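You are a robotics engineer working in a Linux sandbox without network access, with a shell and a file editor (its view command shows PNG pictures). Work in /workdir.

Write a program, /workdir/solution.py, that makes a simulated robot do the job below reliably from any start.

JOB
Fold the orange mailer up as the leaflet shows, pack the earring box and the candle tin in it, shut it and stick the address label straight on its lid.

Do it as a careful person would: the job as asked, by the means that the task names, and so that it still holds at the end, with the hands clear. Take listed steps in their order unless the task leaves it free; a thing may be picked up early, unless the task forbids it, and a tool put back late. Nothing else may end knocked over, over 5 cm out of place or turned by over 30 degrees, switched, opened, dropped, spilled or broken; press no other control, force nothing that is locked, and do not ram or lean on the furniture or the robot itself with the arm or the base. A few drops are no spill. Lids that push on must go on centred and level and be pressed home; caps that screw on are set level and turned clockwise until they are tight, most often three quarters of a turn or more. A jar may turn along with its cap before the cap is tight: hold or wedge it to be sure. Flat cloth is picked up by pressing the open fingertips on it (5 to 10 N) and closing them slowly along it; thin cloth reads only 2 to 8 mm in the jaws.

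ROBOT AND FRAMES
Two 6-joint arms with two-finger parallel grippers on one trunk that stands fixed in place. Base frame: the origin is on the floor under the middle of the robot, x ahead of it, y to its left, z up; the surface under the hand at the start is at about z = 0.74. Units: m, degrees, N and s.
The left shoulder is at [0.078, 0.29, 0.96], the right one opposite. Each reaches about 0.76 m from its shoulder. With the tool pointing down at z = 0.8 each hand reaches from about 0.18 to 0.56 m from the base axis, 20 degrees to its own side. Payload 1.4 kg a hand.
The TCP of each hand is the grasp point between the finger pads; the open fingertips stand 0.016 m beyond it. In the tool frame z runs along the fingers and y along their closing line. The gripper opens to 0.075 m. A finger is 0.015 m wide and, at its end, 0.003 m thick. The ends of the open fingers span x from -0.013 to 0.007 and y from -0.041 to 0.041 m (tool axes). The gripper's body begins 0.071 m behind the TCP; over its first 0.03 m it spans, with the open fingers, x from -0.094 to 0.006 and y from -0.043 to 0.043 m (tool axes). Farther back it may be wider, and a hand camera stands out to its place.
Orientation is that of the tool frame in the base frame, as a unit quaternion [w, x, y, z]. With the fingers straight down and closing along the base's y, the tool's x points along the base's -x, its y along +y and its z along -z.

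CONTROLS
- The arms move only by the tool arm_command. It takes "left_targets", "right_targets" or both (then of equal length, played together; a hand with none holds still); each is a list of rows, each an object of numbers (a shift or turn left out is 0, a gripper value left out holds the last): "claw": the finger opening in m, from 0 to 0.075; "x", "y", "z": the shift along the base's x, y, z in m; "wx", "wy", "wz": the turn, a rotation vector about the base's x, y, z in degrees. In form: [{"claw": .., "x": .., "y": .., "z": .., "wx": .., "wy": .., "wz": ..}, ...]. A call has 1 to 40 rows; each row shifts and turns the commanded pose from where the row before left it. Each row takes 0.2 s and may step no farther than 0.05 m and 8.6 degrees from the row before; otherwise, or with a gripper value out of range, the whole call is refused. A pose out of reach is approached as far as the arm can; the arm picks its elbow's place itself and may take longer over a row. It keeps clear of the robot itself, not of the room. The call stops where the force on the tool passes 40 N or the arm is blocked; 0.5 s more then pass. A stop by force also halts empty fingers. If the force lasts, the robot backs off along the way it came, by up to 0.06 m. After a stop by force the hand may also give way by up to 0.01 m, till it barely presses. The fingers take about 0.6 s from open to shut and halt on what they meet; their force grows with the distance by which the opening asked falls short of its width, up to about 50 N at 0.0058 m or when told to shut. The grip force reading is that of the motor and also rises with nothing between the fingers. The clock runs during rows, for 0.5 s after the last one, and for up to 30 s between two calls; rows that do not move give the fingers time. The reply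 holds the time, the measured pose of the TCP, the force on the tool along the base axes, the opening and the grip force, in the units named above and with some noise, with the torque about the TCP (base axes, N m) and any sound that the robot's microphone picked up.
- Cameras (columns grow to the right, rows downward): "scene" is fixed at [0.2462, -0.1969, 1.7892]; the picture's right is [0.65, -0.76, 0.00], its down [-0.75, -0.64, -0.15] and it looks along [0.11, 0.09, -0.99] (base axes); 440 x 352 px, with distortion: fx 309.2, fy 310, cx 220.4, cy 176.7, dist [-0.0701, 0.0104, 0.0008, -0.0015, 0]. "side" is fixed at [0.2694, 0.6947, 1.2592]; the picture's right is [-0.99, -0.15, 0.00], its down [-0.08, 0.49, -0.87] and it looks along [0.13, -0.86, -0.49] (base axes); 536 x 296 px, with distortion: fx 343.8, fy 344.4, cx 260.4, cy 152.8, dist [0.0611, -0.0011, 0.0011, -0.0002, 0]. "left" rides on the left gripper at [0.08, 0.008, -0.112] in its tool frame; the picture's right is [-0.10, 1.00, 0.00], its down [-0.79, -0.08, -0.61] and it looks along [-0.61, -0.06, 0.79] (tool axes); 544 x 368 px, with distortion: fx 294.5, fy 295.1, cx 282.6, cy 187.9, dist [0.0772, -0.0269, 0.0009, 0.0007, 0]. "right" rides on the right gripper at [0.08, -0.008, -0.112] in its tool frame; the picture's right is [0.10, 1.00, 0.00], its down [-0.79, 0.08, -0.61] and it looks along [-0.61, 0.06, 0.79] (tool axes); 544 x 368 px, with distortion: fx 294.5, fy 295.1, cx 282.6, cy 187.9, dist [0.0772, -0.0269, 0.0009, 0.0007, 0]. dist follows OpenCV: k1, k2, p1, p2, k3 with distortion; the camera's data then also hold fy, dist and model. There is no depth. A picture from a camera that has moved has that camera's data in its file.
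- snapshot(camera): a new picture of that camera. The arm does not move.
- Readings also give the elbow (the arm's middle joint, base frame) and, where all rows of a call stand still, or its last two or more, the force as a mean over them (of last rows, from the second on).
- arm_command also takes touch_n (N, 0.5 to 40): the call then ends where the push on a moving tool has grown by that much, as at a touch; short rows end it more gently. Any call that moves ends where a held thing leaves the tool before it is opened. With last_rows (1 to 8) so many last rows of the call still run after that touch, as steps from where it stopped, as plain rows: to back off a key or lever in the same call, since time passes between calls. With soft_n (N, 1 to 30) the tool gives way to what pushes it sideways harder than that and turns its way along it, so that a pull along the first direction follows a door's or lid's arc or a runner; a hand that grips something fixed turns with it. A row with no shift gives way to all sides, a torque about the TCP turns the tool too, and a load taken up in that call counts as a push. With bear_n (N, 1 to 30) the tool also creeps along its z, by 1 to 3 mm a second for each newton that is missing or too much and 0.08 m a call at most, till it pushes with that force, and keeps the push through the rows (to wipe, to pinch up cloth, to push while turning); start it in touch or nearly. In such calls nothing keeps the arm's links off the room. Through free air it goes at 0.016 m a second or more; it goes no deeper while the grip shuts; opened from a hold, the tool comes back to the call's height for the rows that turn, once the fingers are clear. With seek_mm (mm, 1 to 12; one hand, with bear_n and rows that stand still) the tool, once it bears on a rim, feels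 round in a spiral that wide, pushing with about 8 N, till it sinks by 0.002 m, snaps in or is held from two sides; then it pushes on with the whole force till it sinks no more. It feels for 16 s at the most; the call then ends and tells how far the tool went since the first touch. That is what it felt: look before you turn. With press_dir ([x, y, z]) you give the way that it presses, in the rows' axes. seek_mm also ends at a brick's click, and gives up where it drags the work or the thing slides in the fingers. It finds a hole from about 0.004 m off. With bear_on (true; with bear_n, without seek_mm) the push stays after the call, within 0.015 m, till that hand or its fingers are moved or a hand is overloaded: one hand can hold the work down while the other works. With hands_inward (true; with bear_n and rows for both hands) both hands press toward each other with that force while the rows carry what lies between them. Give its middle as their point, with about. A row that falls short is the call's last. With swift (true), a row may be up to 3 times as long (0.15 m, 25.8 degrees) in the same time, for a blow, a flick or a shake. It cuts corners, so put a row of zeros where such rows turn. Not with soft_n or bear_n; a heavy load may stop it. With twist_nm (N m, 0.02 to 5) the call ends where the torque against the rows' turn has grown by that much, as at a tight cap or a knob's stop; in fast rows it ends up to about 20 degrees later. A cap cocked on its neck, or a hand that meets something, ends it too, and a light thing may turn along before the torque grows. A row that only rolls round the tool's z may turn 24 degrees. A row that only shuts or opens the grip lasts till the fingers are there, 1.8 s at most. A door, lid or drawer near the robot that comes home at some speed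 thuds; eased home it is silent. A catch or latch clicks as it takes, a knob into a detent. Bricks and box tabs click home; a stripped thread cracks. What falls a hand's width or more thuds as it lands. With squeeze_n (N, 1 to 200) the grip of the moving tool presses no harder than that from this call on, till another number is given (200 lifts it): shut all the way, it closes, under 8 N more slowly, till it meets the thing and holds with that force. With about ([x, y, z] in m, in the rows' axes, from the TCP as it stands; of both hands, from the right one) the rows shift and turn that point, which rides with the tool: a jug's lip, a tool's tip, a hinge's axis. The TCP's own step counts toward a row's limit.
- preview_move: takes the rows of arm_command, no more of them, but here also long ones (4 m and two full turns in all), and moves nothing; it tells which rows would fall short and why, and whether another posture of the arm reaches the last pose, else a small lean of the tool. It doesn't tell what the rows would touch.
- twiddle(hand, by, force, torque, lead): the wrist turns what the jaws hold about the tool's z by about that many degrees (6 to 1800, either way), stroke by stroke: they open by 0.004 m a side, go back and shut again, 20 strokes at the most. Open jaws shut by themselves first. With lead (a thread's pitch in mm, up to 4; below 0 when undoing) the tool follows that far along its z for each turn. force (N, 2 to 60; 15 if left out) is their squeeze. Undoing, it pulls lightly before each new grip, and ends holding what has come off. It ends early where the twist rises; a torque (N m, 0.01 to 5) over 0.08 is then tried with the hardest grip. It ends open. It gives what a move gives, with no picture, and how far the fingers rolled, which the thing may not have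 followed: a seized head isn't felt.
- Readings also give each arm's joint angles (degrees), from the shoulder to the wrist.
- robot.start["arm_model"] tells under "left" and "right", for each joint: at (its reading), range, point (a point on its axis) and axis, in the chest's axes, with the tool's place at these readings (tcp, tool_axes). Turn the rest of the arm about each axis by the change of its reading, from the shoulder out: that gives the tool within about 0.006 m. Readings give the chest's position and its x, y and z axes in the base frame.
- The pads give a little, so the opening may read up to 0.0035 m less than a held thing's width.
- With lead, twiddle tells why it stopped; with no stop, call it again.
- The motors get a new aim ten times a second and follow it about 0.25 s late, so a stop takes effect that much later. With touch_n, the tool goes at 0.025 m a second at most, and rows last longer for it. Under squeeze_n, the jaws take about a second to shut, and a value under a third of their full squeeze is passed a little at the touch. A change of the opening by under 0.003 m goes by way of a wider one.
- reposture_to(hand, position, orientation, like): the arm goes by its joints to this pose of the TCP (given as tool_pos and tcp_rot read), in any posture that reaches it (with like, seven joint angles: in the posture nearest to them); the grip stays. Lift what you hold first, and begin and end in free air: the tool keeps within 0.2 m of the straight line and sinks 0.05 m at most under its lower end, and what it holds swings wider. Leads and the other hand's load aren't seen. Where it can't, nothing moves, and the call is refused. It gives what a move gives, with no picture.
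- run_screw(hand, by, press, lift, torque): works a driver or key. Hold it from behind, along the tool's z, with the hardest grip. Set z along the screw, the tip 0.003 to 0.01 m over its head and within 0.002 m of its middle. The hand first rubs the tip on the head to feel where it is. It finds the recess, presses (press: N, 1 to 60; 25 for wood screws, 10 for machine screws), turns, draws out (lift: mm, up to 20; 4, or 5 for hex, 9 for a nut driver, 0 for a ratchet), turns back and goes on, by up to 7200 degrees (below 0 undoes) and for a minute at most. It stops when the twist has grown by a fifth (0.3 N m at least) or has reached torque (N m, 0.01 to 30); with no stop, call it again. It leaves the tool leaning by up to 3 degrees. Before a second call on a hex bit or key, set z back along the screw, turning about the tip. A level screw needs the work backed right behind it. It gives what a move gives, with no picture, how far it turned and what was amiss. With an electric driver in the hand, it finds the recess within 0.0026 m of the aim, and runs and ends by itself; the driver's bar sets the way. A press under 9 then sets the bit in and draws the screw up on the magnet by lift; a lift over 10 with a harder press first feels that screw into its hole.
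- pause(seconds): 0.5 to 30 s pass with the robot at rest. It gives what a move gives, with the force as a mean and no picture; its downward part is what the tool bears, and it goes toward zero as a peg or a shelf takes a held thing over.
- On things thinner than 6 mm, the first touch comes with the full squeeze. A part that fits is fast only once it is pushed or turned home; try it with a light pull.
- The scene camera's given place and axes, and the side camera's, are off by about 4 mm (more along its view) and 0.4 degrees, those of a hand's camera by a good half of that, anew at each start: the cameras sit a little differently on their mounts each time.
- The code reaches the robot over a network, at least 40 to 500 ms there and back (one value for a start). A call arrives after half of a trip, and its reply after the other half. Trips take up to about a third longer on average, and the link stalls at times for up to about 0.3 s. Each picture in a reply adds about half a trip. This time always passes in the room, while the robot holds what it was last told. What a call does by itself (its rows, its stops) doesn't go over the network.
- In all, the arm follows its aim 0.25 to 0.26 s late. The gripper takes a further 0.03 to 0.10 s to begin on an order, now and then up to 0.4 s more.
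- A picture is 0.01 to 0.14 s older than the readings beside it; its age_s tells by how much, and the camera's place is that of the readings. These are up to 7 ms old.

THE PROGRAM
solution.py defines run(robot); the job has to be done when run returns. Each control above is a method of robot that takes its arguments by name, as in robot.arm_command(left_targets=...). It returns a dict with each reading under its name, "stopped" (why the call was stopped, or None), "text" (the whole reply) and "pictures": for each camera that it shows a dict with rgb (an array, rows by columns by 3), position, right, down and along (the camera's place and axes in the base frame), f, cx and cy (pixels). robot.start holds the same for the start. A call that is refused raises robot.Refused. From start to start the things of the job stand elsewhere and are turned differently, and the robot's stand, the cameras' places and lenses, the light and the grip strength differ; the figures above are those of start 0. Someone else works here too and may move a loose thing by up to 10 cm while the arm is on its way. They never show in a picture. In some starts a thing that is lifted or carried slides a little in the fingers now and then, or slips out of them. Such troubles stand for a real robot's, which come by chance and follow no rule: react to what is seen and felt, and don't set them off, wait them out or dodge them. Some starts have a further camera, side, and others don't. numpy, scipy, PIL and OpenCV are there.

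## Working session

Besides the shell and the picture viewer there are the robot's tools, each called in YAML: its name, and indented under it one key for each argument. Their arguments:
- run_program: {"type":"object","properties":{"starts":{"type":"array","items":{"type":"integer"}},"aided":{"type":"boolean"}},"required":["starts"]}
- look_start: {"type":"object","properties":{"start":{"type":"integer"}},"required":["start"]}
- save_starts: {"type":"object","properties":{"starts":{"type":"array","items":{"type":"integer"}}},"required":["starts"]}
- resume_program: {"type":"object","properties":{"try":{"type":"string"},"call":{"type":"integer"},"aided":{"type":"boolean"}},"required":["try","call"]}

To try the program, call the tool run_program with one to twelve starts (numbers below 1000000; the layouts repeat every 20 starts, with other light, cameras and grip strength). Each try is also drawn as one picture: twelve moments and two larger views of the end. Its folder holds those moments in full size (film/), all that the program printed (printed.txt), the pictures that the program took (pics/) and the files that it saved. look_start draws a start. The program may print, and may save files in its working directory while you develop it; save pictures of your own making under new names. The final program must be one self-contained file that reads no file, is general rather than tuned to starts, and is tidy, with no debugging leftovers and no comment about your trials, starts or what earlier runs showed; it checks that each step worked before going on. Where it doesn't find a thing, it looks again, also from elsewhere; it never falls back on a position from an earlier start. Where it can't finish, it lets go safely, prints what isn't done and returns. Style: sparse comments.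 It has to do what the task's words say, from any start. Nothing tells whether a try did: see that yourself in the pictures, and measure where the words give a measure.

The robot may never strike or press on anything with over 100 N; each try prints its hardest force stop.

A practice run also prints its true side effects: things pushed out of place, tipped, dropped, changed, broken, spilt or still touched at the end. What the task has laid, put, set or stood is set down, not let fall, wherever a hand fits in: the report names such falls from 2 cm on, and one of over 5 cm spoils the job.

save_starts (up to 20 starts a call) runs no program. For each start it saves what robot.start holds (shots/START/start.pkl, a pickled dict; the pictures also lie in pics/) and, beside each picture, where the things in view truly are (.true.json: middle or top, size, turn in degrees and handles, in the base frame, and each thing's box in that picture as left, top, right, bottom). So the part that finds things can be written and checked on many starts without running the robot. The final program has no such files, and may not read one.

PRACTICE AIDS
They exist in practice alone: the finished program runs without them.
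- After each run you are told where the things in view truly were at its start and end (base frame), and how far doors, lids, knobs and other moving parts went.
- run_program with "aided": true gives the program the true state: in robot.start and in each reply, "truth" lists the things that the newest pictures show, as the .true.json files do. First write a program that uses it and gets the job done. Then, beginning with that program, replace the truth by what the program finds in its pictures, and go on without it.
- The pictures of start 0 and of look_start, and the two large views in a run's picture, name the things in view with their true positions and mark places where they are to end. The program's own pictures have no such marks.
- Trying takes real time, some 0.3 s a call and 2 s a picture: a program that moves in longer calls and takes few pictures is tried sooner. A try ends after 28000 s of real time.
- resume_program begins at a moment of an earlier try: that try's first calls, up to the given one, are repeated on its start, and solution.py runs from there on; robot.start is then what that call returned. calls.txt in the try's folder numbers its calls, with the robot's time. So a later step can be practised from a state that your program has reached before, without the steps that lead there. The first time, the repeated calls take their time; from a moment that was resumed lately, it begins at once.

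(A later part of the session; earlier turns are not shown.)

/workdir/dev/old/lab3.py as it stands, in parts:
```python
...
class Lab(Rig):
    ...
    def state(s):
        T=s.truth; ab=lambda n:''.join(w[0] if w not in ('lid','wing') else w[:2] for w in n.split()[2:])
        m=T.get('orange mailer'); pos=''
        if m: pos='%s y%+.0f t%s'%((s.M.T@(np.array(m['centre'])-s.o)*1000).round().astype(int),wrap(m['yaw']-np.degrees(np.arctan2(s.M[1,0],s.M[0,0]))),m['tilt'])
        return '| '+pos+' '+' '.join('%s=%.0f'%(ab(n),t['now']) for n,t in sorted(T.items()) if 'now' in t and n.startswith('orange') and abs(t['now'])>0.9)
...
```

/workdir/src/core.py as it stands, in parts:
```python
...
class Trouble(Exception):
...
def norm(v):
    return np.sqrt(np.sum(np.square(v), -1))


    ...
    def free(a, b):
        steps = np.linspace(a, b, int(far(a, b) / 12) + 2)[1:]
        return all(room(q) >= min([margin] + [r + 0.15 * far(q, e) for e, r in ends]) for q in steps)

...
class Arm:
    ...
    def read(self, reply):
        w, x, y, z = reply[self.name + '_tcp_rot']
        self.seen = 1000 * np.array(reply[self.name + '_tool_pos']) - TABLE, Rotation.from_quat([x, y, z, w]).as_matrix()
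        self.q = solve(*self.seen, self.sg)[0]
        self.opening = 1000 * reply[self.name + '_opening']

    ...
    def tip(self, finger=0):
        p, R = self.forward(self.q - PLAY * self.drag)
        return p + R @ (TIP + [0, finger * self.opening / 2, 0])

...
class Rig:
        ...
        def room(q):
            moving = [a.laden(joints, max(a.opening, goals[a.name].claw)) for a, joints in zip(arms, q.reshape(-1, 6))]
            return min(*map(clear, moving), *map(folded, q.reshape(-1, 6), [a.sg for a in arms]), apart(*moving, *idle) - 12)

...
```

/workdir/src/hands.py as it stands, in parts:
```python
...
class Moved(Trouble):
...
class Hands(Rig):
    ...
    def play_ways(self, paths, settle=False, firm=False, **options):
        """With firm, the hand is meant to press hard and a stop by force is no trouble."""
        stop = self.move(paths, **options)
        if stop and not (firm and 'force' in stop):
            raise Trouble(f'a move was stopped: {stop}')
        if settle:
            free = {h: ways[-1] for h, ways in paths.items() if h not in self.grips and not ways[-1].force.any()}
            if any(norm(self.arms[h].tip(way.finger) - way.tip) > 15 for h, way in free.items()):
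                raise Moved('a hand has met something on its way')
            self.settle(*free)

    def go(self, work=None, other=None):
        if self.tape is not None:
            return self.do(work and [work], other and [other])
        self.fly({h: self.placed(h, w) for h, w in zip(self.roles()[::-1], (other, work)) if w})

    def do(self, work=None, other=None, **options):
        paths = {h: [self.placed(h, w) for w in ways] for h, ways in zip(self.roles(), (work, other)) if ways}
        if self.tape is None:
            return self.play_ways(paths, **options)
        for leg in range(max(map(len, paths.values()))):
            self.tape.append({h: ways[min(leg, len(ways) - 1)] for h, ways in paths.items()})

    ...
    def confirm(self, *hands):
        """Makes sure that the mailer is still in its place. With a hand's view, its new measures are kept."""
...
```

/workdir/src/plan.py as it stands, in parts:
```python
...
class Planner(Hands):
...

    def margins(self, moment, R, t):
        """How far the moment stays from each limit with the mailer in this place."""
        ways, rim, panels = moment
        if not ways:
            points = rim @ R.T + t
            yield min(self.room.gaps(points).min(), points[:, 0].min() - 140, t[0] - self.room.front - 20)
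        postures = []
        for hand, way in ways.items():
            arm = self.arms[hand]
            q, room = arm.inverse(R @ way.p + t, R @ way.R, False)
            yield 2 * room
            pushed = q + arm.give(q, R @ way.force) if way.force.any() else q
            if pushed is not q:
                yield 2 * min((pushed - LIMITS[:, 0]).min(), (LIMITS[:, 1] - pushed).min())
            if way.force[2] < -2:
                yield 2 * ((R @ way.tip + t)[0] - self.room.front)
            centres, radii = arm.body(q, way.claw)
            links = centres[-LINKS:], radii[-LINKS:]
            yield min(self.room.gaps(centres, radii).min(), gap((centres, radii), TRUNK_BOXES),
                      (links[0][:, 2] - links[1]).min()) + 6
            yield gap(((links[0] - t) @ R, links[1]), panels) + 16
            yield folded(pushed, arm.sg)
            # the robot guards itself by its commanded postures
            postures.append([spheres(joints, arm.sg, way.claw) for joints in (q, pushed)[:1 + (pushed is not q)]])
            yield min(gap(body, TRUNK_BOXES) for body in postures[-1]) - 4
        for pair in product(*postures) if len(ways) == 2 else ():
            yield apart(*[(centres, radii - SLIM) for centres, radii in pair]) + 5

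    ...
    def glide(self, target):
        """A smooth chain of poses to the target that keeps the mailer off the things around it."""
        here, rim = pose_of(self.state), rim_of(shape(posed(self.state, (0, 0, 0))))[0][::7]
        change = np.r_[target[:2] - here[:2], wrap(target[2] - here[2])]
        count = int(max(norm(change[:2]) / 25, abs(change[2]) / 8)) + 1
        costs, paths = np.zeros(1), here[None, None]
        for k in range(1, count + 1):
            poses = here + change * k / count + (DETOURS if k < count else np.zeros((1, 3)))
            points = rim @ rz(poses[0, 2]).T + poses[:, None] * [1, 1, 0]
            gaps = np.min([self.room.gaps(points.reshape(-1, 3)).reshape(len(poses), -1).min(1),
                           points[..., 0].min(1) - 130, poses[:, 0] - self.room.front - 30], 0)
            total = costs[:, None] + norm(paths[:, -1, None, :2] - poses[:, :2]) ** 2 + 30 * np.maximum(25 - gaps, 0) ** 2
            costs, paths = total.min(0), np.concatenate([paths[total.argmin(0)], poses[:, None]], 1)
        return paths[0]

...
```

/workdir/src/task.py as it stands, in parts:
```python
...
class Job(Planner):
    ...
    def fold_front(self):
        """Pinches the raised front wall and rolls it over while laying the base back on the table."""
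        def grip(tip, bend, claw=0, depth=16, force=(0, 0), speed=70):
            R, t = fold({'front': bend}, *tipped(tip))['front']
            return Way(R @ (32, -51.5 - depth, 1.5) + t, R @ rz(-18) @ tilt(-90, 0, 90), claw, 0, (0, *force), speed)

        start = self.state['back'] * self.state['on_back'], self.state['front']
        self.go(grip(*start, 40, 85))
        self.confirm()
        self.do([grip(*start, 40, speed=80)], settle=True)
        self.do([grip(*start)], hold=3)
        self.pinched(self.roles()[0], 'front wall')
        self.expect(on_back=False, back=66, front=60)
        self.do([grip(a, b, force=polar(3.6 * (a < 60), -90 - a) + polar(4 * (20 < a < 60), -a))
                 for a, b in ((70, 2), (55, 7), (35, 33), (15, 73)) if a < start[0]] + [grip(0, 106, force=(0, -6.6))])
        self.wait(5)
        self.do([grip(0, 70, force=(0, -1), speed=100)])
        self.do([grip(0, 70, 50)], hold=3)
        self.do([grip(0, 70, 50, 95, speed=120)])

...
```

```bash
cd /workdir; cat dev/mock.py; cat dev/build.py; cat dev/lg.sh; cat src/card.py; ls runs 2>/dev/null | tail -5; ls | head -30
```

```text
import sys,pickle,time,traceback; sys.path.insert(0,'/workdir/src'); sys.path.insert(0,'/workdir/dev')
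from task import *
import plan,tools,hands
np.set_printoptions(suppress=True,precision=0,linewidth=200)
class M:
    class Refused(Exception): pass
    def __init__(s,d): s.start=d; s.P={h:[*Arm(h,d).seen,75] for h in HANDS}; s.t=0; s.n=0; s.w=2.2
    def reply(s):
        r={'stopped':None,'text':'click'}; s.n+=1
        for h,(p,R,c) in s.P.items():
            x,y,z,w=Rotation.from_matrix(R).as_quat(); r.update({h+'_tool_pos':(p+TABLE)/1000,h+'_tcp_rot':[w,x,y,z],h+'_opening':max(c,s.w)/1000})
        return r
    def arm_command(s,**k):
        for h in HANDS:
            for r in k.get(h+'_targets',()):
                p,R,c=s.P[h]; s.P[h]=[p+1000*np.array([r['x'],r['y'],r['z']]),turn([r['wx'],r['wy'],r['wz']])@R,r['claw']*1000]
                q,room=solve(*s.P[h][:2],SIDE[h])
                if min(room,(q-LIMITS[:,0]).min(),(LIMITS[:,1]-q).min())<0: s.bad=getattr(s,'bad',0)+1
        s.t+=.2*max(len(k.get(h+'_targets',())) for h in HANDS)+.8
        return s.reply()
    def pause(s,seconds): s.t+=seconds; return s.reply()
class J(Job):
    def survey(s):
        n=s.n; T=tools.truth(n); P=lambda k:np.array([*np.array(T[k]['centre'][:2])*1000,T[k]['yaw']])
        s.state=posed(FLAT,P('orange mailer')); s.things={k:P(k) for k in (BOX,TIN,LABEL)}
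        pic=s.robot.start['pictures']['scene']
        s.room=Room([View(pic,*camera_of(pic),[a.body() for a in s.arms.values()],(1,1))],[],s.state,s.things)
        s.room.front=FRONT.get(n,s.room.front); s.fly(PARK)
        s.out('room',s.room.front,s.room.right,pose_of(s.state))
    def out(s,*a):
        if V: print('   ',*a)
    def look(s,*h,**k): s.pics+=(1+len(h))*(s.tape is None)
    def confirm(s,*h): s.pics+=s.tape is None
    def view(s,*a): s.pics+=1
    def label_skew(s): return 0
    def lid_gap(s): return 0
    def label_turn(s,jaws):
        import task; task.hug=lambda *a:(np.array([0,0,SPIN]),1); v=s.view; s.view=lambda *a:type('V',(),{'orange':1})
        w=s.watch; got=[]; s.watch=lambda *a,**k:got.append(w(*a,**k)) or got[-1]
        r=Job.label_turn(s,jaws); del s.view,s.watch; s.moves+=' V%d '%len(got[0]); return r
    def squared(s,jaws,spin):
        r=Job.squared(s,jaws,spin); s.moves+='%s>%s '%(jaws,(r[0],int(r[2]))); return r
    def take_label(s,jaws,d): pass
    def settle(s,*a,**k): pass
    def seek(s,name,views=()):
        if name not in s.things: s.things[name]=np.r_[s.last[:2]+OFF*s.fresh*np.array([-1,1 if name==TIN else -1]),s.state['yaw']+90]; s.fresh=0
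    def pick(s,name,hand,way,width):
        plan.find=lambda *a:(s.things[name],2); pw=s.play_ways
        def f(p,**k):
            if k.get('squeeze_n')==20: s.robot.w=width
            pw(p,**k)
        s.play_ways=f; s.out('pick',name,s.things[name],hand,round(s.ease(hand,way,name))); Job.pick(s,name,hand,way,width); del s.play_ways; s.moves+='p'
    def put(s,name,hand,way): s.out('put',way.tip); Job.put(s,name,hand,way); s.robot.w=2.2; s.last=way.tip; s.fresh=1
    def slide(s,a,b):
        Job.slide(s,a,b)
        if s.tape is None: s.moves+='D'; R,t=place(pose_of(s.state)); s.last=R@np.r_[(a+b)*(s.s,1),0]+t
    def shove(s,path):
        r=Job.shove(s,path); s.out('shove',path[0],'->',pose_of(s.state),'of',path[-1]); s.moves+='s'; return r
    def why(s,moments,pose):
        R,t=place(pose); r=min((m,k,j) for k,mo in enumerate(moments) for j,m in enumerate(s.margins(mo,R,t)))
        return '%.0f #%d.%d/%d %s'%(*r,len(moments),{h[0]:w.tip.round().astype(int).tolist() for h,w in moments[r[1]][0].items()} if r[0]<ENOUGH else '')
    def arrange(s,stages,plans):
        try: Job.arrange(s,stages,plans)
        finally:
            m=s.rehearse(s.s,*stages)[0]; l=s.leeway(list(m),pose_of(s.state)); s.moves+='%.0f '%l
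            s.out('at',pose_of(s.state),'s',s.s,s.why(m,pose_of(s.state)))
    def play_ways(s,p,settle=False,**k): Job.play_ways(s,p,**k)
    def recover(s,t): raise RuntimeError(t)
FRONT={}; import os; SPIN=float(os.environ.get('SPIN',0)); OFF=float(os.environ.get('OFF',0))
V='-v' in sys.argv
if __name__=='__main__':
  for n in [int(a) for a in sys.argv[1:] if a.isdigit()]:
    m=M(pickle.load(open(f'/workdir/shots/{n}/start.pkl','rb'))); j=J(m); j.n=n; j.pics=0; j.moves=''; t0=time.process_time()
    try:
        for name,f in j.chores():
            if V: print(name)
            f()
    except RuntimeError as e: print('FAIL',name,e)
    print(n,'front %d'%j.room.front,j.moves,'| t %.0f calls %d pics %d cpu %.0f bad %d'%(m.t,m.n,j.pics,time.process_time()-t0,getattr(m,'bad',0)),flush=True)
"""build.py            -> plain solution.py
build.py LAST [RESUME] -> with the logging wrapper; RESUME e.g. "('056',3)" or "{17:('056',3)}" """
import re,sys
out=[]
for n in ('core','card','vision','hands','plan','task'):
    s=open(f'/workdir/src/{n}.py').read()
    s=re.sub(r'^from (core|card|vision|hands|plan) import \*\n+','',s,flags=re.M)
    out.append(s.rstrip('\n')+'\n')
s='\n\n'.join(out)
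if len(sys.argv)>1: s+='\n\nLAST=%s; RESUME=%s\n'%(sys.argv[1],sys.argv[2] if len(sys.argv)>2 else None)+open('/workdir/dev/wrap.py').read()
open('/workdir/solution.py','w').write(s); compile(s,'s','exec'); print(s.count('\n'),'lines')
# sh dev/lg.sh RUNDIR FROM TO : compact log of chores FROM..TO-1
awk "/^== $2 /{p=1} /^== $3 /{p=0} p" runs/$1/log.txt | sed 's/o+90 t+90 i+90 f+9. b+..//; s/o-90 t-90 i-90 f-9. b-..//; s/ | cpu.*//; s/ [fbo][+-]\(89\|90\)//g' | cut -c1-170
from core import *

# ---------------------------------------------------------------- the mailer (x right, y toward the lid)

CARD = 3.0


def symmetric(half):
    return half + [(-x, y) for x, y in half[::-1]]


def _panels():
    """name: (parent, a point of its crease, the crease's axis, outline in the flat blank)"""
    ear = [(79.8, 55), (124.5, 55), (127, 57.5), (127, 91), (103, 105), (79.8, 107)]
    panels = {
        'base': (None, (0, 0), (0, 0), symmetric([(83.2, -51.5), (83.2, 51.5)])),
        'front': ('base', (0, -51.5), (-1, 0),
                  symmetric([(2, -98.7), (7.5, -101.5), (11, -109.5), (79.8, -109.5), (79.8, -51.5)])),
        'back': ('base', (0, 51.5), (1, 0), symmetric([(79.8, 51.5), (79.8, 109.3)])),
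        'lid': ('back', (0, 109.3), (1, 0), symmetric([(72, 109.3), (72, 209)])),
        'flap': ('lid', (0, 209), (1, 0), symmetric([(67, 209), (67, 243), (65.5, 250), (61, 256.5), (54, 260), (48, 261)])),
    }
    for s, end in ((1, '+'), (-1, '-')):
        for name, parent, x, outline in (
                ('outer', 'base', 83.2, [(83.2, -53), (141.2, -53), (141.2, 53), (83.2, 53)]),
                ('top', 'outer' + end, 141.2, [(141.2, -48.7), (148, -48.7), (148, 48.7), (141.2, 48.7)]),
                ('inner', 'top' + end, 148, [(148, -48.5), (204.5, -46), (204.5, -11), (207, -9), (207, 9), (204.5, 11),
                                             (204.5, 46), (148, 48.5)]),
                ('front ear', 'front', 79.8, [(x, -y) for x, y in ear[::-1]]),
                ('back ear', 'back', 79.8, ear),
                ('wing', 'lid', 72, [(72, 111), (80, 112.5), (88, 116), (97, 122.5), (105, 131), (113, 142), (121, 154),
                                     (121, 185), (72, 201.5)])):
            panels[name + end] = parent, (s * x, 0), (0, -s), [(s * x, y) for x, y in outline[::s]]
    return {n: (p, np.r_[o, CARD / 2], np.r_[a, 0.0], np.c_[np.array(v), np.full(len(v), CARD / 2)])
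            for n, (p, o, a, v) in panels.items()}


PANELS = _panels()
NAMES = list(PANELS)


def fold(angles, R=EYE, t=np.zeros(3)):
    """Each panel's rotation and shift from the flat blank, for these crease angles and this pose of the base."""
    frames = {'base': (R, t)}
    for name, (parent, origin, axis, _) in PANELS.items():
        if parent:
            Rp, tp = frames[parent]
            Rc = Rp @ turn(axis * angles[name]) if angles.get(name) else Rp
            frames[name] = Rc, tp + (Rp - Rc) @ origin
    return frames


def panel_boxes(frames):
    """Bounding boxes (axes, centre, half size) of the panels."""
    boxes = []
    for name, (R, t) in frames.items():
        low, high = PANELS[name][3].min(0), PANELS[name][3].max(0)
        boxes.append((R, R @ (low + high) / 2 + t, (high - low + [0, 0, CARD]) / 2))
    return boxes
096_start1056
096_start1057
096_start1058
096_start1059
097_start1051
dev
keep
pics
runs
shots
solution.py
src
start0
v
```

```bash
cd /workdir; ls runs/096_start1052 | head -20; cat runs/096_start1052/printed.txt | uniq -c | head -40; grep -n -i "force\|stop" runs/096_start1052/calls.txt | head -10; sed -n 1,5p runs/096_start1052/calls.txt; wc -l runs/096_start1052/calls.txt; cat dev/wrap.py
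```

```text
calls.txt
film
film.png
pics
printed.txt
solution.py
      4 a hand has met something on its way
      1 the earring box could not be set aside
     11 a hand has met something on its way
      1 the mailer has not taken the fold
      1 Not done: the right ears, the left ears, the right side wall, the left side wall, locking the right side wall, locking the left side wall, packing the earring box, packing the candle tin, the tuck flap, the right lid wing, the left lid wing, shutting the lid, pressing the lid home, the address label, keeping the lid shut, checking the label, clearing the hands
1 1.6 s arm_command
2 1.7 s snapshot
3 2.1 s snapshot
4 6.6 s arm_command
5 7.7 s pause
281 runs/096_start1052/calls.txt
import pickle,glob,os,time,traceback,sys
np.set_printoptions(suppress=True,precision=0,linewidth=220)
TRUE={'front wall':'front','back wall':'back','lid':'lid','tuck flap':'flap',**{a+' '+b:c+d for a,d in(('right','+'),('left','-')) for b,c in(('front ear','front ear'),('back ear','back ear'),('outer wall','outer'),('wall top','top'),('inner wall','inner'),('lid wing','wing'))}}
SHORT={n:{'front':'F','back':'B','lid':'L','flap':'T'}.get(n) or ''.join(w[0] for w in n.split())[:2].replace('fe','f').replace('be','b')+n[-1] for n in NAMES[1:]}
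LOG=open('log.txt','w')
def log(*a): print(*a,file=LOG,flush=True)
def iv(v): return '('+' '.join('%.0f'%x for x in v)+')'
class Dev(Job):
    n=0; was={}; truth={}; t=0; seen=[]
    def call(s,control,**a):
        r=Job.call(s,control,**a); s.n+=1; s.t=r.get('t',s.t)
        if 'truth' in r: s.truth={t['name']:t for t in r['truth']}
        notes=[l for l in r['text'].split('\n') if not l.startswith(('t:','left_','right_','chest','truth','stops so far','stopped','head pan')) and 'joints allow' not in l and l.strip()]
        if control!='snapshot' and (r['stopped'] or notes): log('  !',s.n,r['stopped'],*[x[:150] for x in notes])
        if control!='snapshot': s.reply=r
        now={k:np.array(t['centre'][:2])*1000 for k,t in s.truth.items() if k in('orange mailer',BOX,TIN)}
        for k,p in now.items():
            if k in s.was and norm(p-s.was[k])>25 and not s.grips and not any(a.load or a.push.any() for a in s.arms.values()): log('  JUMP',s.n,k,iv(p-s.was[k]))
        s.was={**s.was,**now}
        return r
    def angles(s): return {v:s.truth['orange mailer '+k]['now'] for k,v in TRUE.items() if 'orange mailer '+k in s.truth}
    def true_pose(s):
        m=s.truth.get('orange mailer'); b=s.truth.get('orange mailer back wall')
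        if not m: return None
        if m['tilt']>4 and b and b['centre'][2]<0.746 and (l:=s.truth.get('orange mailer lid')):
            d=np.subtract(l['centre'],b['centre'])[:2]; yaw=heading(d)-90
            return np.r_[np.array(b['centre'][:2])*1000-80.4*d/norm(d),yaw]
        return np.r_[np.array(m['centre'][:2])*1000,m['yaw']]
    shown={}
    def real(s,full=True):
        p=s.true_pose(); e=pose_of(s.state); m=s.truth.get('orange mailer')
        o='' if p is None else iv(np.r_[((p-e)*[1,1,0]@rz(e[2]))[:2],wrap(p[2]-e[2])])+(' t%d'%m['tilt'] if m['tilt']>2 else '')
        return o+' '+' '.join('%s%.0f'%(SHORT[n],a) for n,a in s.angles().items() if abs(a-s.shown.get(n,0))>(1.2 if n[:3] in('top','inn','bac') else 2.5) or full and abs(a)>2.5)
    def play_ways(s,paths,**k):
        try: Job.play_ways(s,paths,**k)
        finally:
            R,t=place(pose_of(s.state)); o=[]
            for h,w in paths.items():
                a=s.arms[h]; w=w[-1]; er=unturn(a.forward(a.q)[1]@w.R.T)@R; o.append('%s%s e%s F%s o%.1f'%(h[0],iv((w.tip-t)@R),iv((a.tip(w.finger)-w.tip)@R)+('r'+iv(er))*bool(norm(er)>1.5),iv(np.array(s.reply[h+'_wrist_force'])@R),a.opening))
            if LABEL in s.things and s.state['lid']>60 and 'right' in paths:
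                a=s.arms['right']; L=s.things[LABEL]; tl=s.truth.get(LABEL)
                o.append('LAB tip%s'%iv((a.tip()-place(L)[1])@rz(L[2]))+(' true%s'%iv([*np.array(tl['centre'])*1000-TABLE,tl['yaw'],tl['tilt']]) if tl else '')+' abs'+iv(a.tip()))
            log('   ',s.n,*o,'|',s.real(False)); s.shown={**s.shown,**{n:a for n,a in s.angles().items() if abs(a-s.shown.get(n,0))>(1.2 if n[:3] in('top','inn','bac') else 2.5)}}
    def view(s,camera,slack=None):
        v=Job.view(s,camera,slack); s.pile={**getattr(s,'pile',{}),**s.truth}
        c=copy.copy(v); c.__dict__={k:x for k,x in v.__dict__.items() if k in('p','R','slack')}; s.seen=s.seen[-3:]+[(s.n,camera,c.__dict__,[a.body(claw=a.opening) for a in s.arms.values()])]
        return v
    def look(s,*hands,**k):
        if s.tape is not None: return
        guess=s.state; s.pile={}; t0=time.process_time()
        try: Job.look(s,*hands,**k)
        finally:
            s.truth=s.pile; A=s.angles(); p=s.true_pose()
            pickle.dump((s.seen[-1-len(hands):],guess,k,s.state,A,p,s.s),open('look%03d.pkl'%s.n,'wb'))
            log('  LOOK',s.n,*[h[0] for h in hands],iv(pose_of(s.state)),'ob'*s.state['on_back'],' '.join('%s%.0f'%(SHORT[n],s.state[n]) for n in NAMES[1:] if abs(s.state[n])>2.5),'| true',s.real(),'| cpu %.1f'%(time.process_time()-t0))
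    def seek(s,name,views=()):
        Job.seek(s,name,views); t=s.truth.get(name); log('  SEEK',s.n,name,iv(s.things[name]),t and iv([*np.array(t['centre'])*1000-TABLE,t['yaw'],t['tilt']]))
    def arrange(s,stages,plans):
        Job.arrange(s,stages,plans); log('  AT',s.n,iv(pose_of(s.state)),'s',s.s,'leeway %.0f'%s.leeway(s.rehearse(s.s,*stages)[0],pose_of(s.state)))
    def lid_gap(s): r=Job.lid_gap(s); log('  GAP',s.n,r); return r
    def label_turn(s,j): r=Job.label_turn(s,j); log('  TURN',s.n,r); return r
    def label_skew(s): r=Job.label_skew(s); log('  SKEW',s.n,r); return r
    def take_label(s,j,d): log('  JAWS',s.n,j,d); Job.take_label(s,j,d)
    def slide(s,a,b):
        if s.tape is None: log('  SLIDE',s.n,s.s,a,b)
        Job.slide(s,a,b)
    def lay_label(s,j):
        if s.tape is None: log('  LAY',s.n,j)
        Job.lay_label(s,j)
    def shove(s,path): log('  SHOVE',s.n,iv(path[0]),iv(path[-1])); return Job.shove(s,path)
    def recover(s,trouble): log('  TROUBLE',s.n,trouble); Job.recover(s,trouble)
def run(robot):
    job=Dev(robot); first=0; start=int(re.search(r'start(\d+)',os.getcwd()).group(1))
    if RESUME:
        tr,first=RESUME[start] if isinstance(RESUME,dict) else RESUME
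        class U(pickle.Unpickler):
            def find_class(s,m,n): return globals()[n] if n in('Arm','Room') else super().find_class(m,n)
        d=pickle.load(open(f'/workdir/runs/{tr}_start{start}/job{first:02d}.pkl','rb'))
        for h,a in d.pop('arms').items(): job.arms[h].__dict__.update(a)
        room=d.pop('room'); job.room=Room.__new__(Room); job.room.__dict__.update(room); job.__dict__.update(d)
    try:
        for k,(name,chore) in enumerate(job.chores()):
            if k<first: continue
            if k:
                d={a:b for a,b in job.__dict__.items() if a not in('robot','text','seen')}; d['arms']={h:a.__dict__ for h,a in job.arms.items()}; d['room']=job.room.__dict__
                pickle.dump(d,open('job%02d.pkl'%k,'wb'))
            if k>LAST: break
            log('==',k,name,'call',job.n,'t %.0f cpu %.0f'%(job.t,time.process_time())); chore()
            if not k: log('  room',job.room.front,job.room.right)
        log('END',job.n,job.t); print('reached the end')
    except Trouble as trouble:
        job.recover(trouble); log('GAVE UP',name); print('gave up at',name)
    except Exception: traceback.print_exc(file=LOG); LOG.flush(); print('CRASH at',name)
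```

```bash
cd /workdir; nproc; (for n in 0 1 2 3 4 5 6 7 8 9 10 11 12 13 14 15 16 17 18 19; do echo $n; done) | OMP_NUM_THREADS=1 xargs -P 8 -n 1 python dev/mock.py 2>&1 | sort -n | tee v/mock_096.txt; grep -n "class Room" -A75 src/vision.py
```

```text
2
0 front 207 pps30 30 30 s24 24 s30 25 30 30 27 p27 p22 30 17 s19 19 29  V1 (48, 1, -24)>(48, -24)  | t 826 calls 338 pics 110 cpu 22 bad 0
1 front 324 pss30 30 30 s23 s25 s13 s30 30 30 30 p30 ps29 s23 s30 s16 16 17  V1 (48, -1, -32)>(48, -32)  | t 918 calls 389 pics 134 cpu 31 bad 0
2 front 264 ss25 28 28 s24 s25 sp30 26 30 30 26 p26 p16 30 s30 s18 18 29  V1 (48, -1, 0)>(48, 0)  | t 863 calls 356 pics 122 cpu 31 bad 0
3 front 168 ps30 30 30 s24 24 26 26 30 30 30 p30 p21 29 25 s19 19 30  V1 (48, 1, -24)>(48, -24)  | t 802 calls 321 pics 105 cpu 21 bad 0
4 front 327 ppss30 30 30 s24 24 28 26 30 30 30 p30 p21 29 25 s19 19 30  V1 (48, 1, -8)>(48, -8)  | t 820 calls 339 pics 111 cpu 21 bad 0
5 front 171 ps30 30 30 s24 s25 s28 s30 30 30 27 p27 ps30 30 s30 s18 18 27  V1 (48, -1, -8)>(48, -8)  | t 873 calls 367 pics 125 cpu 25 bad 0
6 front 207 pps30 30 30 s25 s24 s26 23 30 30 25 p25 ps30 30 s30 s19 19 30  V1 (48, 1, -8)>(48, -8)  | t 869 calls 368 pics 122 cpu 28 bad 0
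7 front 219 pps26 30 26 s24 24 15 26 30 30 30 p30 p21 29 25 s19 19 30  V1 (48, 1, 0)>(48, 0)  | t 819 calls 332 pics 106 cpu 22 bad 0
8 front 261 pps30 30 30 s24 24 28 26 30 30 30 p30 p21 29 25 s18 18 29  V1 (48, -1, 0)>(48, 0)  | t 820 calls 335 pics 106 cpu 23 bad 0
9 front 363 pps30 30 30 s25 25 s30 30 30 30 25 p25 p25 25 s30 17 17 27  V1 (48, -1, 0)>(48, 0)  | t 815 calls 337 pics 110 cpu 16 bad 0
10 front 258 pps30 30 30 ps11 s26 s14 p19 28 30 22 p22 ps30 30 s27 s19 19 19  V1 (48, 1, -32)>(48, -32)  | t 914 calls 388 pics 123 cpu 31 bad 0
11 front 180 ps24 25 25 pss25 22 s11 s30 20 30 30 p30 ps26 s28 s24 20 20 22  V1 (48, -1, -16)>(48, -16)  | t 913 calls 378 pics 123 cpu 34 bad 0
12 front 216 ps30 30 30 s24 24 28 26 30 30 p30 p30 p21 29 25 s16 16 17  V1 (48, -1, -32)>(48, -32)  | t 816 calls 333 pics 106 cpu 23 bad 0
13 front 273 ps30 30 30 s24 25 s28 s30 30 30 30 p30 p15 30 30 s18 18 29  V1 (48, -1, 0)>(48, 0)  | t 824 calls 340 pics 113 cpu 24 bad 0
14 front 258 s30 30 30 s24 23 s30 25 30 30 28 p28 p29 30 24 s18 18 29  V1 (48, -1, 0)>(48, 0)  | t 795 calls 319 pics 108 cpu 21 bad 0
15 front 210 s30 30 30 s25 s25 s13 s30 30 30 p27 p27 ps30 30 s30 11 11 25  V1 (48, -1, -8)>(48, -8)  | t 870 calls 359 pics 121 cpu 28 bad 0
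16 front 168 ss17 21 17 s19 s24 s11 s30 30 30 28 p28 ps30 30 s30 s18 18 20  V1 (48, -1, -16)>(48, -16)  | t 883 calls 364 pics 129 cpu 27 bad 0
17 front 258 pps30 30 30 s25 24 s30 p26 30 30 26 p26 p16 30 s30 s19 19 30  V1 (48, 1, 0)>(48, 0)  | t 860 calls 360 pics 115 cpu 20 bad 0
18 front 321 ps30 30 30 s24 24 28 p26 30 30 30 p30 p21 29 25 s18 18 29  V1 (48, -1, 0)>(48, 0)  | t 827 calls 336 pics 106 cpu 16 bad 0
19 front 210 ppss30 30 30 ps11 s27 s-1 s30 30 30 28 p28 ps28 24 s29 s18 18 28  V1 (48, -1, 0)>(48, 0)  | t 946 calls 397 pics 131 cpu 24 bad 0
423:class Room:
424-    """What stands still: the table's front and right edges, low things on it, and boards that lean back."""
425-
426-    def __init__(self, fixed, others, state, things):
427-        x, y = GRID[:, 0, 0], GRID[0, :, 1]
428-        local = lambda pose: (GRID - place(pose)[1]) @ rz(pose[2])
429-        card = cv2.dilate((owner(local(pose_of(state))) >= 0).astype(np.uint8), disc(5)) > 0
430-        seen, bare = np.zeros((2, *card.shape), bool)
431-        for views in (fixed, others):
432-            unknown = ~seen
433-            for view in views:
434-                shown, free = bare_table(view, card)
435-                seen, bare = seen | shown, bare | free & unknown
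436-        bare[x < 170] = False
437-        for name in set(GOODS) & set(things):
438-            bare |= norm(local(things[name])) < 48
439-        parts = cv2.connectedComponents(cv2.morphologyEx(bare.astype(np.uint8), cv2.MORPH_OPEN, disc(4)), connectivity=4)[1]
440-        self.bare = cv2.dilate((parts == np.bincount(parts[parts > 0]).argmax()).astype(np.uint8), disc(1)) > 0
441-        self.front = self.edge(self.bare[:, np.abs(y) < 420], x, 420)
442-        self.right = self.edge(self.bare[x < 800].T, y, things[LABEL][1] - 80 if LABEL in things else -350)
443-        taken = seen & ~self.bare & (GRID[..., 0] > self.front + 30) & (GRID[..., 1] > self.right + 30)
444-        taken &= (GRID[..., 0] < 840) & (GRID[..., 1] < 640)
445-        low, tall = np.zeros((2, *card.shape), np.uint8)
446-        if LABEL in things:
447-            printer = local(things[LABEL]) - PRINTER[0]
448-            taken &= ~within(printer, *(PRINTER[1] + 90))
449-            low[within(printer, *PRINTER[1])] = 1
450-        for outline in cv2.findContours(taken.astype(np.uint8), cv2.RETR_EXTERNAL, cv2.CHAIN_APPROX_SIMPLE)[0]:
451-            hull = cv2.convexHull(outline)
452-            if cv2.contourArea(hull) * CELL ** 2 > 2500:
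453-                kind = tall if x[outline[:, 0, 1].max()] > 830 else low
454-                cv2.drawContours(kind, [hull if np.ptp(hull[:, 0], axis=0).max() * CELL < 520 else outline], 0, 1, -1)
455-        tall = cv2.dilate(tall, np.ones((1, 25), np.uint8))
456-        tall[x > 830] = 1
457-        away = lambda mask: np.minimum(cv2.distanceTransform(mask, cv2.DIST_L2, 5) * CELL, 999)
458-        self.low, self.tall = away(1 - low), away(1 - tall) - away(tall)
459-
460-    @staticmethod
461-    def edge(bare, places, latest):
462-        """Where most columns first show table."""
463-        starts = places[bare.argmax(0)[bare.any(0)]]
464-        starts = np.r_[starts[starts < latest], latest]
465-        return np.median(starts[np.abs(starts - max(starts, key=lambda v: (np.abs(starts - v) < 7).sum())) < 7])
466-
467-    def gaps(self, centres, radii=0):
468-        """The distance of each sphere from the things on the table and from the wall beside it."""
469-        i, j = np.clip(((centres[:, :2] - GRID[0, 0, :2]) / CELL + 0.5).astype(int), 0, np.array(GRID.shape[:2]) - 1).T
470-        z = centres[:, 2]
471-        return np.minimum(np.minimum(np.hypot(self.low[i, j], np.maximum(z - 80, 0)), (self.tall[i, j] + 0.45 * z) / 1.1),
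472-                          centres[:, 1] - self.right + 10) - radii
```

```bash
cd /workdir; python - <<'E'
import re
def sub(f,a,b):
    s=open(f).read(); assert s.count(a)==1,(f,a,s.count(a)); open(f,'w').write(s.replace(a,b))
sub('src/plan.py',"""            points = rim @ R.T + t
            yield min(self.room.gaps(points).min(), points[:, 0].min() - 140, t[0] - self.room.front - 20)
""","""            yield min(self.card_room(rim @ R.T + t).min(), t[0] - self.room.front - 20)
""")
sub('src/plan.py',"""    def margins(self, moment, R, t):
""","""    def card_room(self, points):
        \"\"\"The distance of points of the card from the things around, and from the trunk that overhangs the table.\"\"\"
        return np.minimum(self.room.gaps(points), points[:, 0] - np.where(points[:, 2] > 25, 158, 135))

    def margins(self, moment, R, t):
""")
sub('src/plan.py',"""            gaps = np.min([self.room.gaps(points.reshape(-1, 3)).reshape(len(poses), -1).min(1),
                           points[..., 0].min(1) - 130, poses[:, 0] - self.room.front - 30], 0)
""","""            gaps = self.card_room(points.reshape(-1, 3)).reshape(len(poses), -1).min(1)
            gaps = np.minimum(gaps, poses[:, 0] - self.room.front - 30)
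""")
sub('src/task.py',"""        start = self.state['back'] * self.state['on_back'], self.state['front']
        self.go(grip(*start, 40, 85))
        self.confirm()
        self.do([grip(*start, 40, speed=80)], settle=True)
""","""        # a wall that leans far over is taken more upright, with wider jaws
        back = self.state['back'] * self.state['on_back']
        start = back, min(self.state['front'], 100 - back)
        wide = min(40 + 1.5 * (self.state['front'] - start[1]), 75)
        self.go(grip(*start, wide, 85))
        self.confirm()
        self.do([grip(*start, wide, speed=80)], settle=True)
""")
sub('src/hands.py',"""            if any(norm(self.arms[h].tip(way.finger) - way.tip) > 15 for h, way in free.items()):
                raise Moved('a hand has met something on its way')
""","""            for hand, way in free.items():
                self.arms[hand].lost |= norm(self.arms[hand].tip(way.finger) - way.tip) > 15
            if any(self.arms[hand].lost for hand in free):
                raise Moved('a hand has met something on its way')
""")
E
grep -n "lost" src/*.py
```

```text
src/core.py:266:        self.lost = self.reset = False
src/core.py:367:                arm.lost |= arm.name + '_targets' in arguments
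src/core.py:411:                    a.lost |= not stop or 'blocked' in stop
src/core.py:435:            arm.lost = False
src/core.py:444:            if a.lost:
src/hands.py:60:            if room > 3 and not arm.lost and clear(arm.body()) < min(8, clear(arm.body(q)) - 8):
src/hands.py:82:                self.arms[hand].lost |= norm(self.arms[hand].tip(way.finger) - way.tip) > 15
src/hands.py:83:            if any(self.arms[hand].lost for hand in free):
src/hands.py:111:                if arm.lost:
src/hands.py:259:        raise Trouble('the mailer has been lost from sight')
```

```bash
cd /workdir; python - <<'E'
def sub(f,a,b):
    s=open(f).read(); assert s.count(a)==1,(f,a,s.count(a)); open(f,'w').write(s.replace(a,b))
sub('src/hands.py',"""            for hand, way in free.items():
                self.arms[hand].lost |= norm(self.arms[hand].tip(way.finger) - way.tip) > 15
            if any(self.arms[hand].lost for hand in free):
                raise Moved('a hand has met something on its way')
""","""            astray = [self.arms[h] for h, way in free.items() if norm(self.arms[h].tip(way.finger) - way.tip) > 15]
            for arm in astray:
                arm.lost = True
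            if astray:
                raise Moved('a hand has met something on its way')
""")
E
(OMP_NUM_THREADS=1 python dev/mock.py 11 -v > v/m11.txt 2>&1 &  OMP_NUM_THREADS=1 python dev/mock.py 16 -v > v/m16.txt 2>&1; wait); head -32 v/m11.txt; tail -1 v/m11.txt; head -26 v/m16.txt; tail -1 v/m16.txt
```

```text
finding the things
    room 180.0 -281.0 [ 372.  114. -136.]
raising the back wall
    pick earring box [343. 383.  75.] left 30
    put [618. 330.   5.]
    shove [ 372.  114. -136.] -> [ 380.  180. -160.] of [ 380.  180. -160.]
    at [ 380.  180. -160.] s -1 24 #30.0/74 
creasing the back wall
    at [ 380.  180. -160.] s -1 25 #3.6/22 
the front wall
    at [ 380.  180. -160.] s -1 25 #4.0/13 
the right ears
    pick candle tin [485. 355. 147.] left 30
    put [582. 564.   5.]
    shove [ 380.  180. -160.] -> [416. 162. -98.] of [420. 160. -90.]
    shove [416. 162. -98.] -> [420. 160. -90.] of [420. 160. -90.]
    at [420. 160. -90.] s 1 25 #17.14/44 
the left ears
    at [420. 160. -90.] s -1 22 #7.7/44 
the right side wall
    shove [420. 160. -90.] -> [360. 200. -90.] of [360. 200. -90.]
    at [360. 200. -90.] s 1 11 #49.11/56 {'l': [-43, -52, 19], 'r': [80, -20, 85]}
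the left side wall
    shove [360. 200. -90.] -> [420.   0. -90.] of [420.   0. -90.]
    at [420.   0. -90.] s -1 30 #37.12/46 
locking the right side wall
    at [420.   0. -90.] s 1 20 #6.1/8 
locking the left side wall
    at [420.   0. -90.] s -1 33 #0.0/8 
packing the earring box
    at [420.   0. -90.] s -1 30 #4.2/5 
    pick earring box [618. 330.   3.] left 30
11 front 180 ps24 25 25 pss25 22 s11 s30 20 30 30 p30 ps26 s28 s24 20 20 22  V1 (48, -1, -16)>(48, -16)  | t 913 calls 378 pics 123 cpu 27 bad 0
finding the things
    room 168.0 -471.0 [362.  62. 117.]
raising the back wall
    shove [362.  62. 117.] -> [360.  16.  22.] of [380.   0. -10.]
    shove [360.  16.  22.] -> [380.   0. -10.] of [380.   0. -10.]
    at [380.   0. -10.] s 1 16 #30.0/74 
creasing the back wall
    at [380.   0. -10.] s 1 16 #21.0/22 
the front wall
    at [380.   0. -10.] s 1 16 #0.0/13 
the right ears
    shove [380.   0. -10.] -> [ 500.   80. -100.] of [ 500.   80. -100.]
    at [ 500.   80. -100.] s 1 19 #9.8/44 
the left ears
    shove [ 500.   80. -100.] -> [420.  20. -90.] of [420.  20. -90.]
    at [420.  20. -90.] s -1 24 #17.14/44 
the right side wall
    shove [420.  20. -90.] -> [ 460.   80. -100.] of [ 460.   80. -100.]
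    at [ 460.   80. -100.] s 1 11 #31.8/56 {'l': [-43, -52, 19], 'r': [179, 34, 45]}
the left side wall
    shove [ 460.   80. -100.] -> [480. -20. -90.] of [480. -20. -90.]
    at [480. -20. -90.] s -1 31 #3.2/46 
locking the right side wall
    at [480. -20. -90.] s 1 53 #3.2/8 
locking the left side wall
    at [480. -20. -90.] s -1 53 #0.0/8 
16 front 168 ss16 16 16 s19 s24 s11 s30 30 30 28 p28 ps30 30 s30 s18 18 20  V1 (48, -1, -16)>(48, -16)  | t 885 calls 364 pics 129 cpu 27 bad 0
```

```bash
cd /workdir; python dev/build.py 3
```

```text
2502 lines
```

run_program:
  starts: [1051,1052]
  aided: true

```text
start 1051: the program ran to its end; ended at 281 s after 151 calls; force stops 0; side effects: none; picture: runs/098_start1051/film.png
truly, at the start (base frame, m): orange mailer middle [0.372, 0.114, 0.741], turned -136.0 degrees; earring box middle [0.343, 0.383, 0.748], turned 75.0 degrees; orange mailer inside top [0.375, 0.111, 0.743], turned -136.0 degrees; candle tin middle [0.485, 0.355, 0.748], turned 147.0 degrees; address label middle [0.455, -0.201, 0.815], turned -94.0 degrees; orange mailer right wall top middle [0.267, 0.014, 0.741], turned to -0.0 degrees (shut 90.0, open 0.0); orange mailer right inner wall middle [0.244, -0.008, 0.741], turned to -0.0 degrees (shut 90.0, open 0.0); orange mailer right outer wall middle [0.291, 0.036, 0.741], turned to -0.0 degrees (shut 90.0, open 0.0); orange mailer right back ear middle [0.353, -0.014, 0.741], turned to 0.0 degrees (shut 90.0, open 0.0); orange mailer front wall middle [0.317, 0.172, 0.741], turned to 0.0 degrees (shut 90.0, open 0.0); orange mailer left front ear middle [0.392, 0.242, 0.741], turned to -0.0 degrees (shut 90.0, open 0.0); orange mailer right front ear middle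 [0.243, 0.1, 0.741], turned to -0.0 degrees (shut 90.0, open 0.0); orange mailer right lid wing middle [0.415, -0.066, 0.741], turned to 0.0 degrees (shut 90.0, open 0.0); orange mailer back wall middle [0.428, 0.055, 0.741], turned to -0.0 degrees (shut 90.0, open 0.0); orange mailer left outer wall middle [0.454, 0.192, 0.741], turned to -0.0 degrees (shut 90.0, open 0.0); orange mailer left wall top middle [0.477, 0.214, 0.741], turned to -0.0 degrees (shut 90.0, open 0.0)
truly, at the end (base frame, m): orange mailer middle [0.381, 0.195, 0.741], turned -158.0 degrees; earring box middle [0.524, 0.493, 0.748], turned 22.0 degrees; orange mailer inside top [0.383, 0.191, 0.743], turned -158.0 degrees; candle tin middle [0.596, 0.386, 0.748], turned 141.0 degrees; address label middle [0.455, -0.201, 0.815], turned -94.0 degrees; orange mailer front wall middle [0.357, 0.256, 0.766], turned to 60.3 degrees (shut 90.0, open 0.0); orange mailer left front ear middle [0.452, 0.293, 0.765], turned to 0.0 degrees (shut 90.0, open 0.0); orange mailer right lid wing middle [0.325, 0.084, 0.845], turned to 0.4 degrees (shut 90.0, open 0.0); orange mailer right front ear middle [0.262, 0.218, 0.765], turned to 0.1 degrees (shut 90.0, open 0.0); orange mailer tuck flap middle [0.418, 0.102, 0.918], turned to -0.1 degrees (shut 90.0, open 0.0); orange mailer lid middle [0.411, 0.119, 0.845], turned to 4.9 degrees (shut 90.0, open 0.0); orange mailer back wall middle [0.404, 0.138, 0.769], turned to 71.3 degrees (shut 90.0, open 0.0); orange mailer left lid wing middle [0.498, 0.153, 0.845], turned to 0.2 degrees (shut 90.0, open 0.0); orange mailer left outer wall middle [0.486, 0.237, 0.742], turned to 0.7 degrees (shut 90.0, open 0.0); orange mailer right outer wall middle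 [0.277, 0.153, 0.742], turned to 0.2 degrees (shut 90.0, open 0.0); orange mailer left back ear middle [0.499, 0.177, 0.768], turned to -0.0 degrees (shut 90.0, open 0.0)
truly, parts that move: orange mailer right wall top turns from 90 (shut) to 0 (open) degrees: -0 at the start, -0 to -0 on the way, 0 at the end; orange mailer right inner wall turns from 90 (shut) to 0 (open) degrees: -0 at the start, -0 to -0 on the way, 0 at the end; orange mailer right outer wall turns from 90 (shut) to 0 (open) degrees: -0 at the start, -0.2 to 0.6 on the way, 0.2 at the end; orange mailer right back ear turns from 90 (shut) to 0 (open) degrees: 0 at the start, -0.9 to 0.2 on the way, -0 at the end; orange mailer front wall turns from 90 (shut) to 0 (open) degrees: 0 at the start, 0 to 105.4 on the way, 60.3 at the end; orange mailer left front ear turns from 90 (shut) to 0 (open) degrees: -0 at the start, -0 to -0 on the way, 0 at the end; orange mailer right front ear turns from 90 (shut) to 0 (open) degrees: -0 at the start, -0 to 0.1 on the way, 0.1 at the end; orange mailer right lid wing turns from 90 (shut) to 0 (open) degrees: 0 at the start, 0 to 0.4 on the way, 0.4 at the end
reached the end

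start 1052: the program ran to its end; ended at 194 s after 112 calls; force stops 0; side effects: none; picture: runs/098_start1052/film.png
truly, at the start (base frame, m): orange mailer middle [0.407, -0.006, 0.741], turned -42.0 degrees; earring box middle [0.275, 0.22, 0.748], turned 23.0 degrees; orange mailer inside top [0.41, -0.003, 0.743], turned -42.0 degrees; candle tin middle [0.358, 0.33, 0.748], turned 79.0 degrees; address label middle [0.485, -0.417, 0.815], turned -69.0 degrees; orange mailer front wall middle [0.353, -0.066, 0.741], turned to 0.0 degrees (shut 90.0, open 0.0); orange mailer left inner wall middle [0.276, 0.112, 0.741], turned to -0.0 degrees (shut 90.0, open 0.0); orange mailer left wall top middle [0.299, 0.091, 0.741], turned to -0.0 degrees (shut 90.0, open 0.0); orange mailer right front ear middle [0.43, -0.133, 0.741], turned to -0.0 degrees (shut 90.0, open 0.0); orange mailer left back ear middle [0.384, 0.121, 0.741], turned to 0.0 degrees (shut 90.0, open 0.0); orange mailer left front ear middle [0.278, 0.003, 0.741], turned to -0.0 degrees (shut 90.0, open 0.0); orange mailer left outer wall middle [0.323, 0.069, 0.741], turned to -0.0 degrees (shut 90.0, open 0.0); orange mailer left lid wing middle [0.445, 0.175, 0.741], turned to 0.0 degrees (shut 90.0, open 0.0); orange mailer right outer wall middle [0.491, -0.081, 0.741], turned to -0.0 degrees (shut 90.0, open 0.0); orange mailer back wall middle [0.461, 0.054, 0.741], turned to -0.0 degrees (shut 90.0, open 0.0); orange mailer right wall top middle [0.515, -0.103, 0.741], turned to -0.0 degrees (shut 90.0, open 0.0)
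truly, at the end (base frame, m): orange mailer middle [0.406, 0.0, 0.741], turned -21.0 degrees; earring box middle [0.275, 0.22, 0.748], turned 23.0 degrees; orange mailer inside top [0.408, 0.004, 0.743], turned -21.0 degrees; candle tin middle [0.358, 0.33, 0.748], turned 79.0 degrees; address label middle [0.485, -0.417, 0.815], turned -69.0 degrees; orange mailer front wall middle [0.383, -0.062, 0.766], turned to 59.9 degrees (shut 90.0, open 0.0); orange mailer left lid wing middle [0.349, 0.111, 0.845], turned to 0.4 degrees (shut 90.0, open 0.0); orange mailer tuck flap middle [0.443, 0.096, 0.917], turned to -0.0 degrees (shut 90.0, open 0.0); orange mailer right front ear middle [0.479, -0.098, 0.765], turned to 0.1 degrees (shut 90.0, open 0.0); orange mailer lid middle [0.436, 0.077, 0.845], turned to 3.9 degrees (shut 90.0, open 0.0); orange mailer left front ear middle [0.287, -0.025, 0.765], turned to 0.0 degrees (shut 90.0, open 0.0); orange mailer left back ear middle [0.332, 0.093, 0.768], turned to 0.0 degrees (shut 90.0, open 0.0); orange mailer back wall middle [0.428, 0.057, 0.769], turned to 71.2 degrees (shut 90.0, open 0.0); orange mailer right outer wall middle [0.512, -0.04, 0.742], turned to 0.8 degrees (shut 90.0, open 0.0); orange mailer left outer wall middle [0.301, 0.04, 0.742], turned to 0.1 degrees (shut 90.0, open 0.0); orange mailer right lid wing middle [0.523, 0.044, 0.845], turned to 0.2 degrees (shut 90.0, open 0.0)
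truly, parts that move: orange mailer front wall turns from 90 (shut) to 0 (open) degrees: 0 at the start, 0 to 105 on the way, 59.9 at the end; orange mailer left inner wall turns from 90 (shut) to 0 (open) degrees: -0 at the start, -0 to -0 on the way, 0 at the end; orange mailer left wall top turns from 90 (shut) to 0 (open) degrees: -0 at the start, -0 to -0 on the way, 0 at the end; orange mailer right front ear turns from 90 (shut) to 0 (open) degrees: -0 at the start, -0 to 0.1 on the way, 0.1 at the end; orange mailer left back ear turns from 90 (shut) to 0 (open) degrees: 0 at the start, -0.6 to 0.2 on the way, 0 at the end; orange mailer left front ear turns from 90 (shut) to 0 (open) degrees: -0 at the start, -0 to -0 on the way, 0 at the end; orange mailer left outer wall turns from 90 (shut) to 0 (open) degrees: -0 at the start, -0.3 to 0.5 on the way, 0.1 at the end; orange mailer left lid wing turns from 90 (shut) to 0 (open) degrees: 0 at the start, 0 to 0.4 on the way, 0.4 at the end
reached the end
```

```bash
cd /workdir; grep -E "^==|AT|SHOVE|TROUBLE|LOOK|!|room|JUMP" runs/098_start1051/log.txt | cut -c1-170 | head -40; grep -E "^==|END|room" runs/098_start1052/log.txt; python dev/build.py 4 "('098',4)"
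```

```text
== 0 finding the things call 0 t 0 cpu 1
  room 177.0 -432.0
== 1 raising the back wall call 49 t 72 cpu 7
  SHOVE 78 (370 111 -136) (380 200 -160)
  LOOK 81 (370 111 -136) ob  | true (-3 -0 0)  | cpu 0.1
  LOOK 83 (370 111 -136) ob  | true (-3 -0 0)  | cpu 0.1
  LOOK 91 l r (376 182 -155) ob  | true (-3 -1 0)  | cpu 0.1
  SHOVE 91 (376 182 -155) (380 200 -160)
  LOOK 93 (377 182 -155) ob  | true (-3 -1 0)  | cpu 0.1
  LOOK 95 (377 182 -155) ob  | true (-3 -1 0)  | cpu 0.1
  LOOK 103 l r (381 193 -158) ob  | true (-3 -1 -0)  | cpu 0.2
  AT 103 (381 193 -158) s -1 leeway 17
  LOOK 105 (381 193 -158) ob  | true (-3 -1 -0)  | cpu 0.1
  LOOK 109 (381 193 -158) ob  | true (-3 -1 -0)  | cpu 0.1
  LOOK 122 l r (381 193 -158) ob B47 | true (-2 -1 0) t47 B46 | cpu 0.9
== 2 creasing the back wall call 122 t 197 cpu 13
  AT 122 (381 193 -158) s -1 leeway 20
  LOOK 124 (381 193 -158) ob B47 | true (-2 -2 0) t47 B46 | cpu 0.2
  LOOK 126 (381 193 -158) ob B47 | true (-2 15 0) t47  | cpu 0.2
  LOOK 136 l r (381 193 -158) ob B81 | true (-3 -2 -0) t81 B81 L5 | cpu 1.1
== 3 the front wall call 136 t 248 cpu 15
  AT 136 (381 193 -158) s -1 leeway 27
  LOOK 139 (382 193 -158) ob B81 | true (-3 -2 -0) t81 B81 L5 b--0 | cpu 0.2
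  LOOK 151 l r (378 193 -158)  F60 B73 | true (-3 -1 0) F60 B71 L5 | cpu 1.5
== 0 finding the things call 0 t 0 cpu 1
  room 213.0 -525.0
== 1 raising the back wall call 52 t 65 cpu 7
== 2 creasing the back wall call 83 t 117 cpu 10
== 3 the front wall call 97 t 165 cpu 12
END 112 193.4
2502 lines
```

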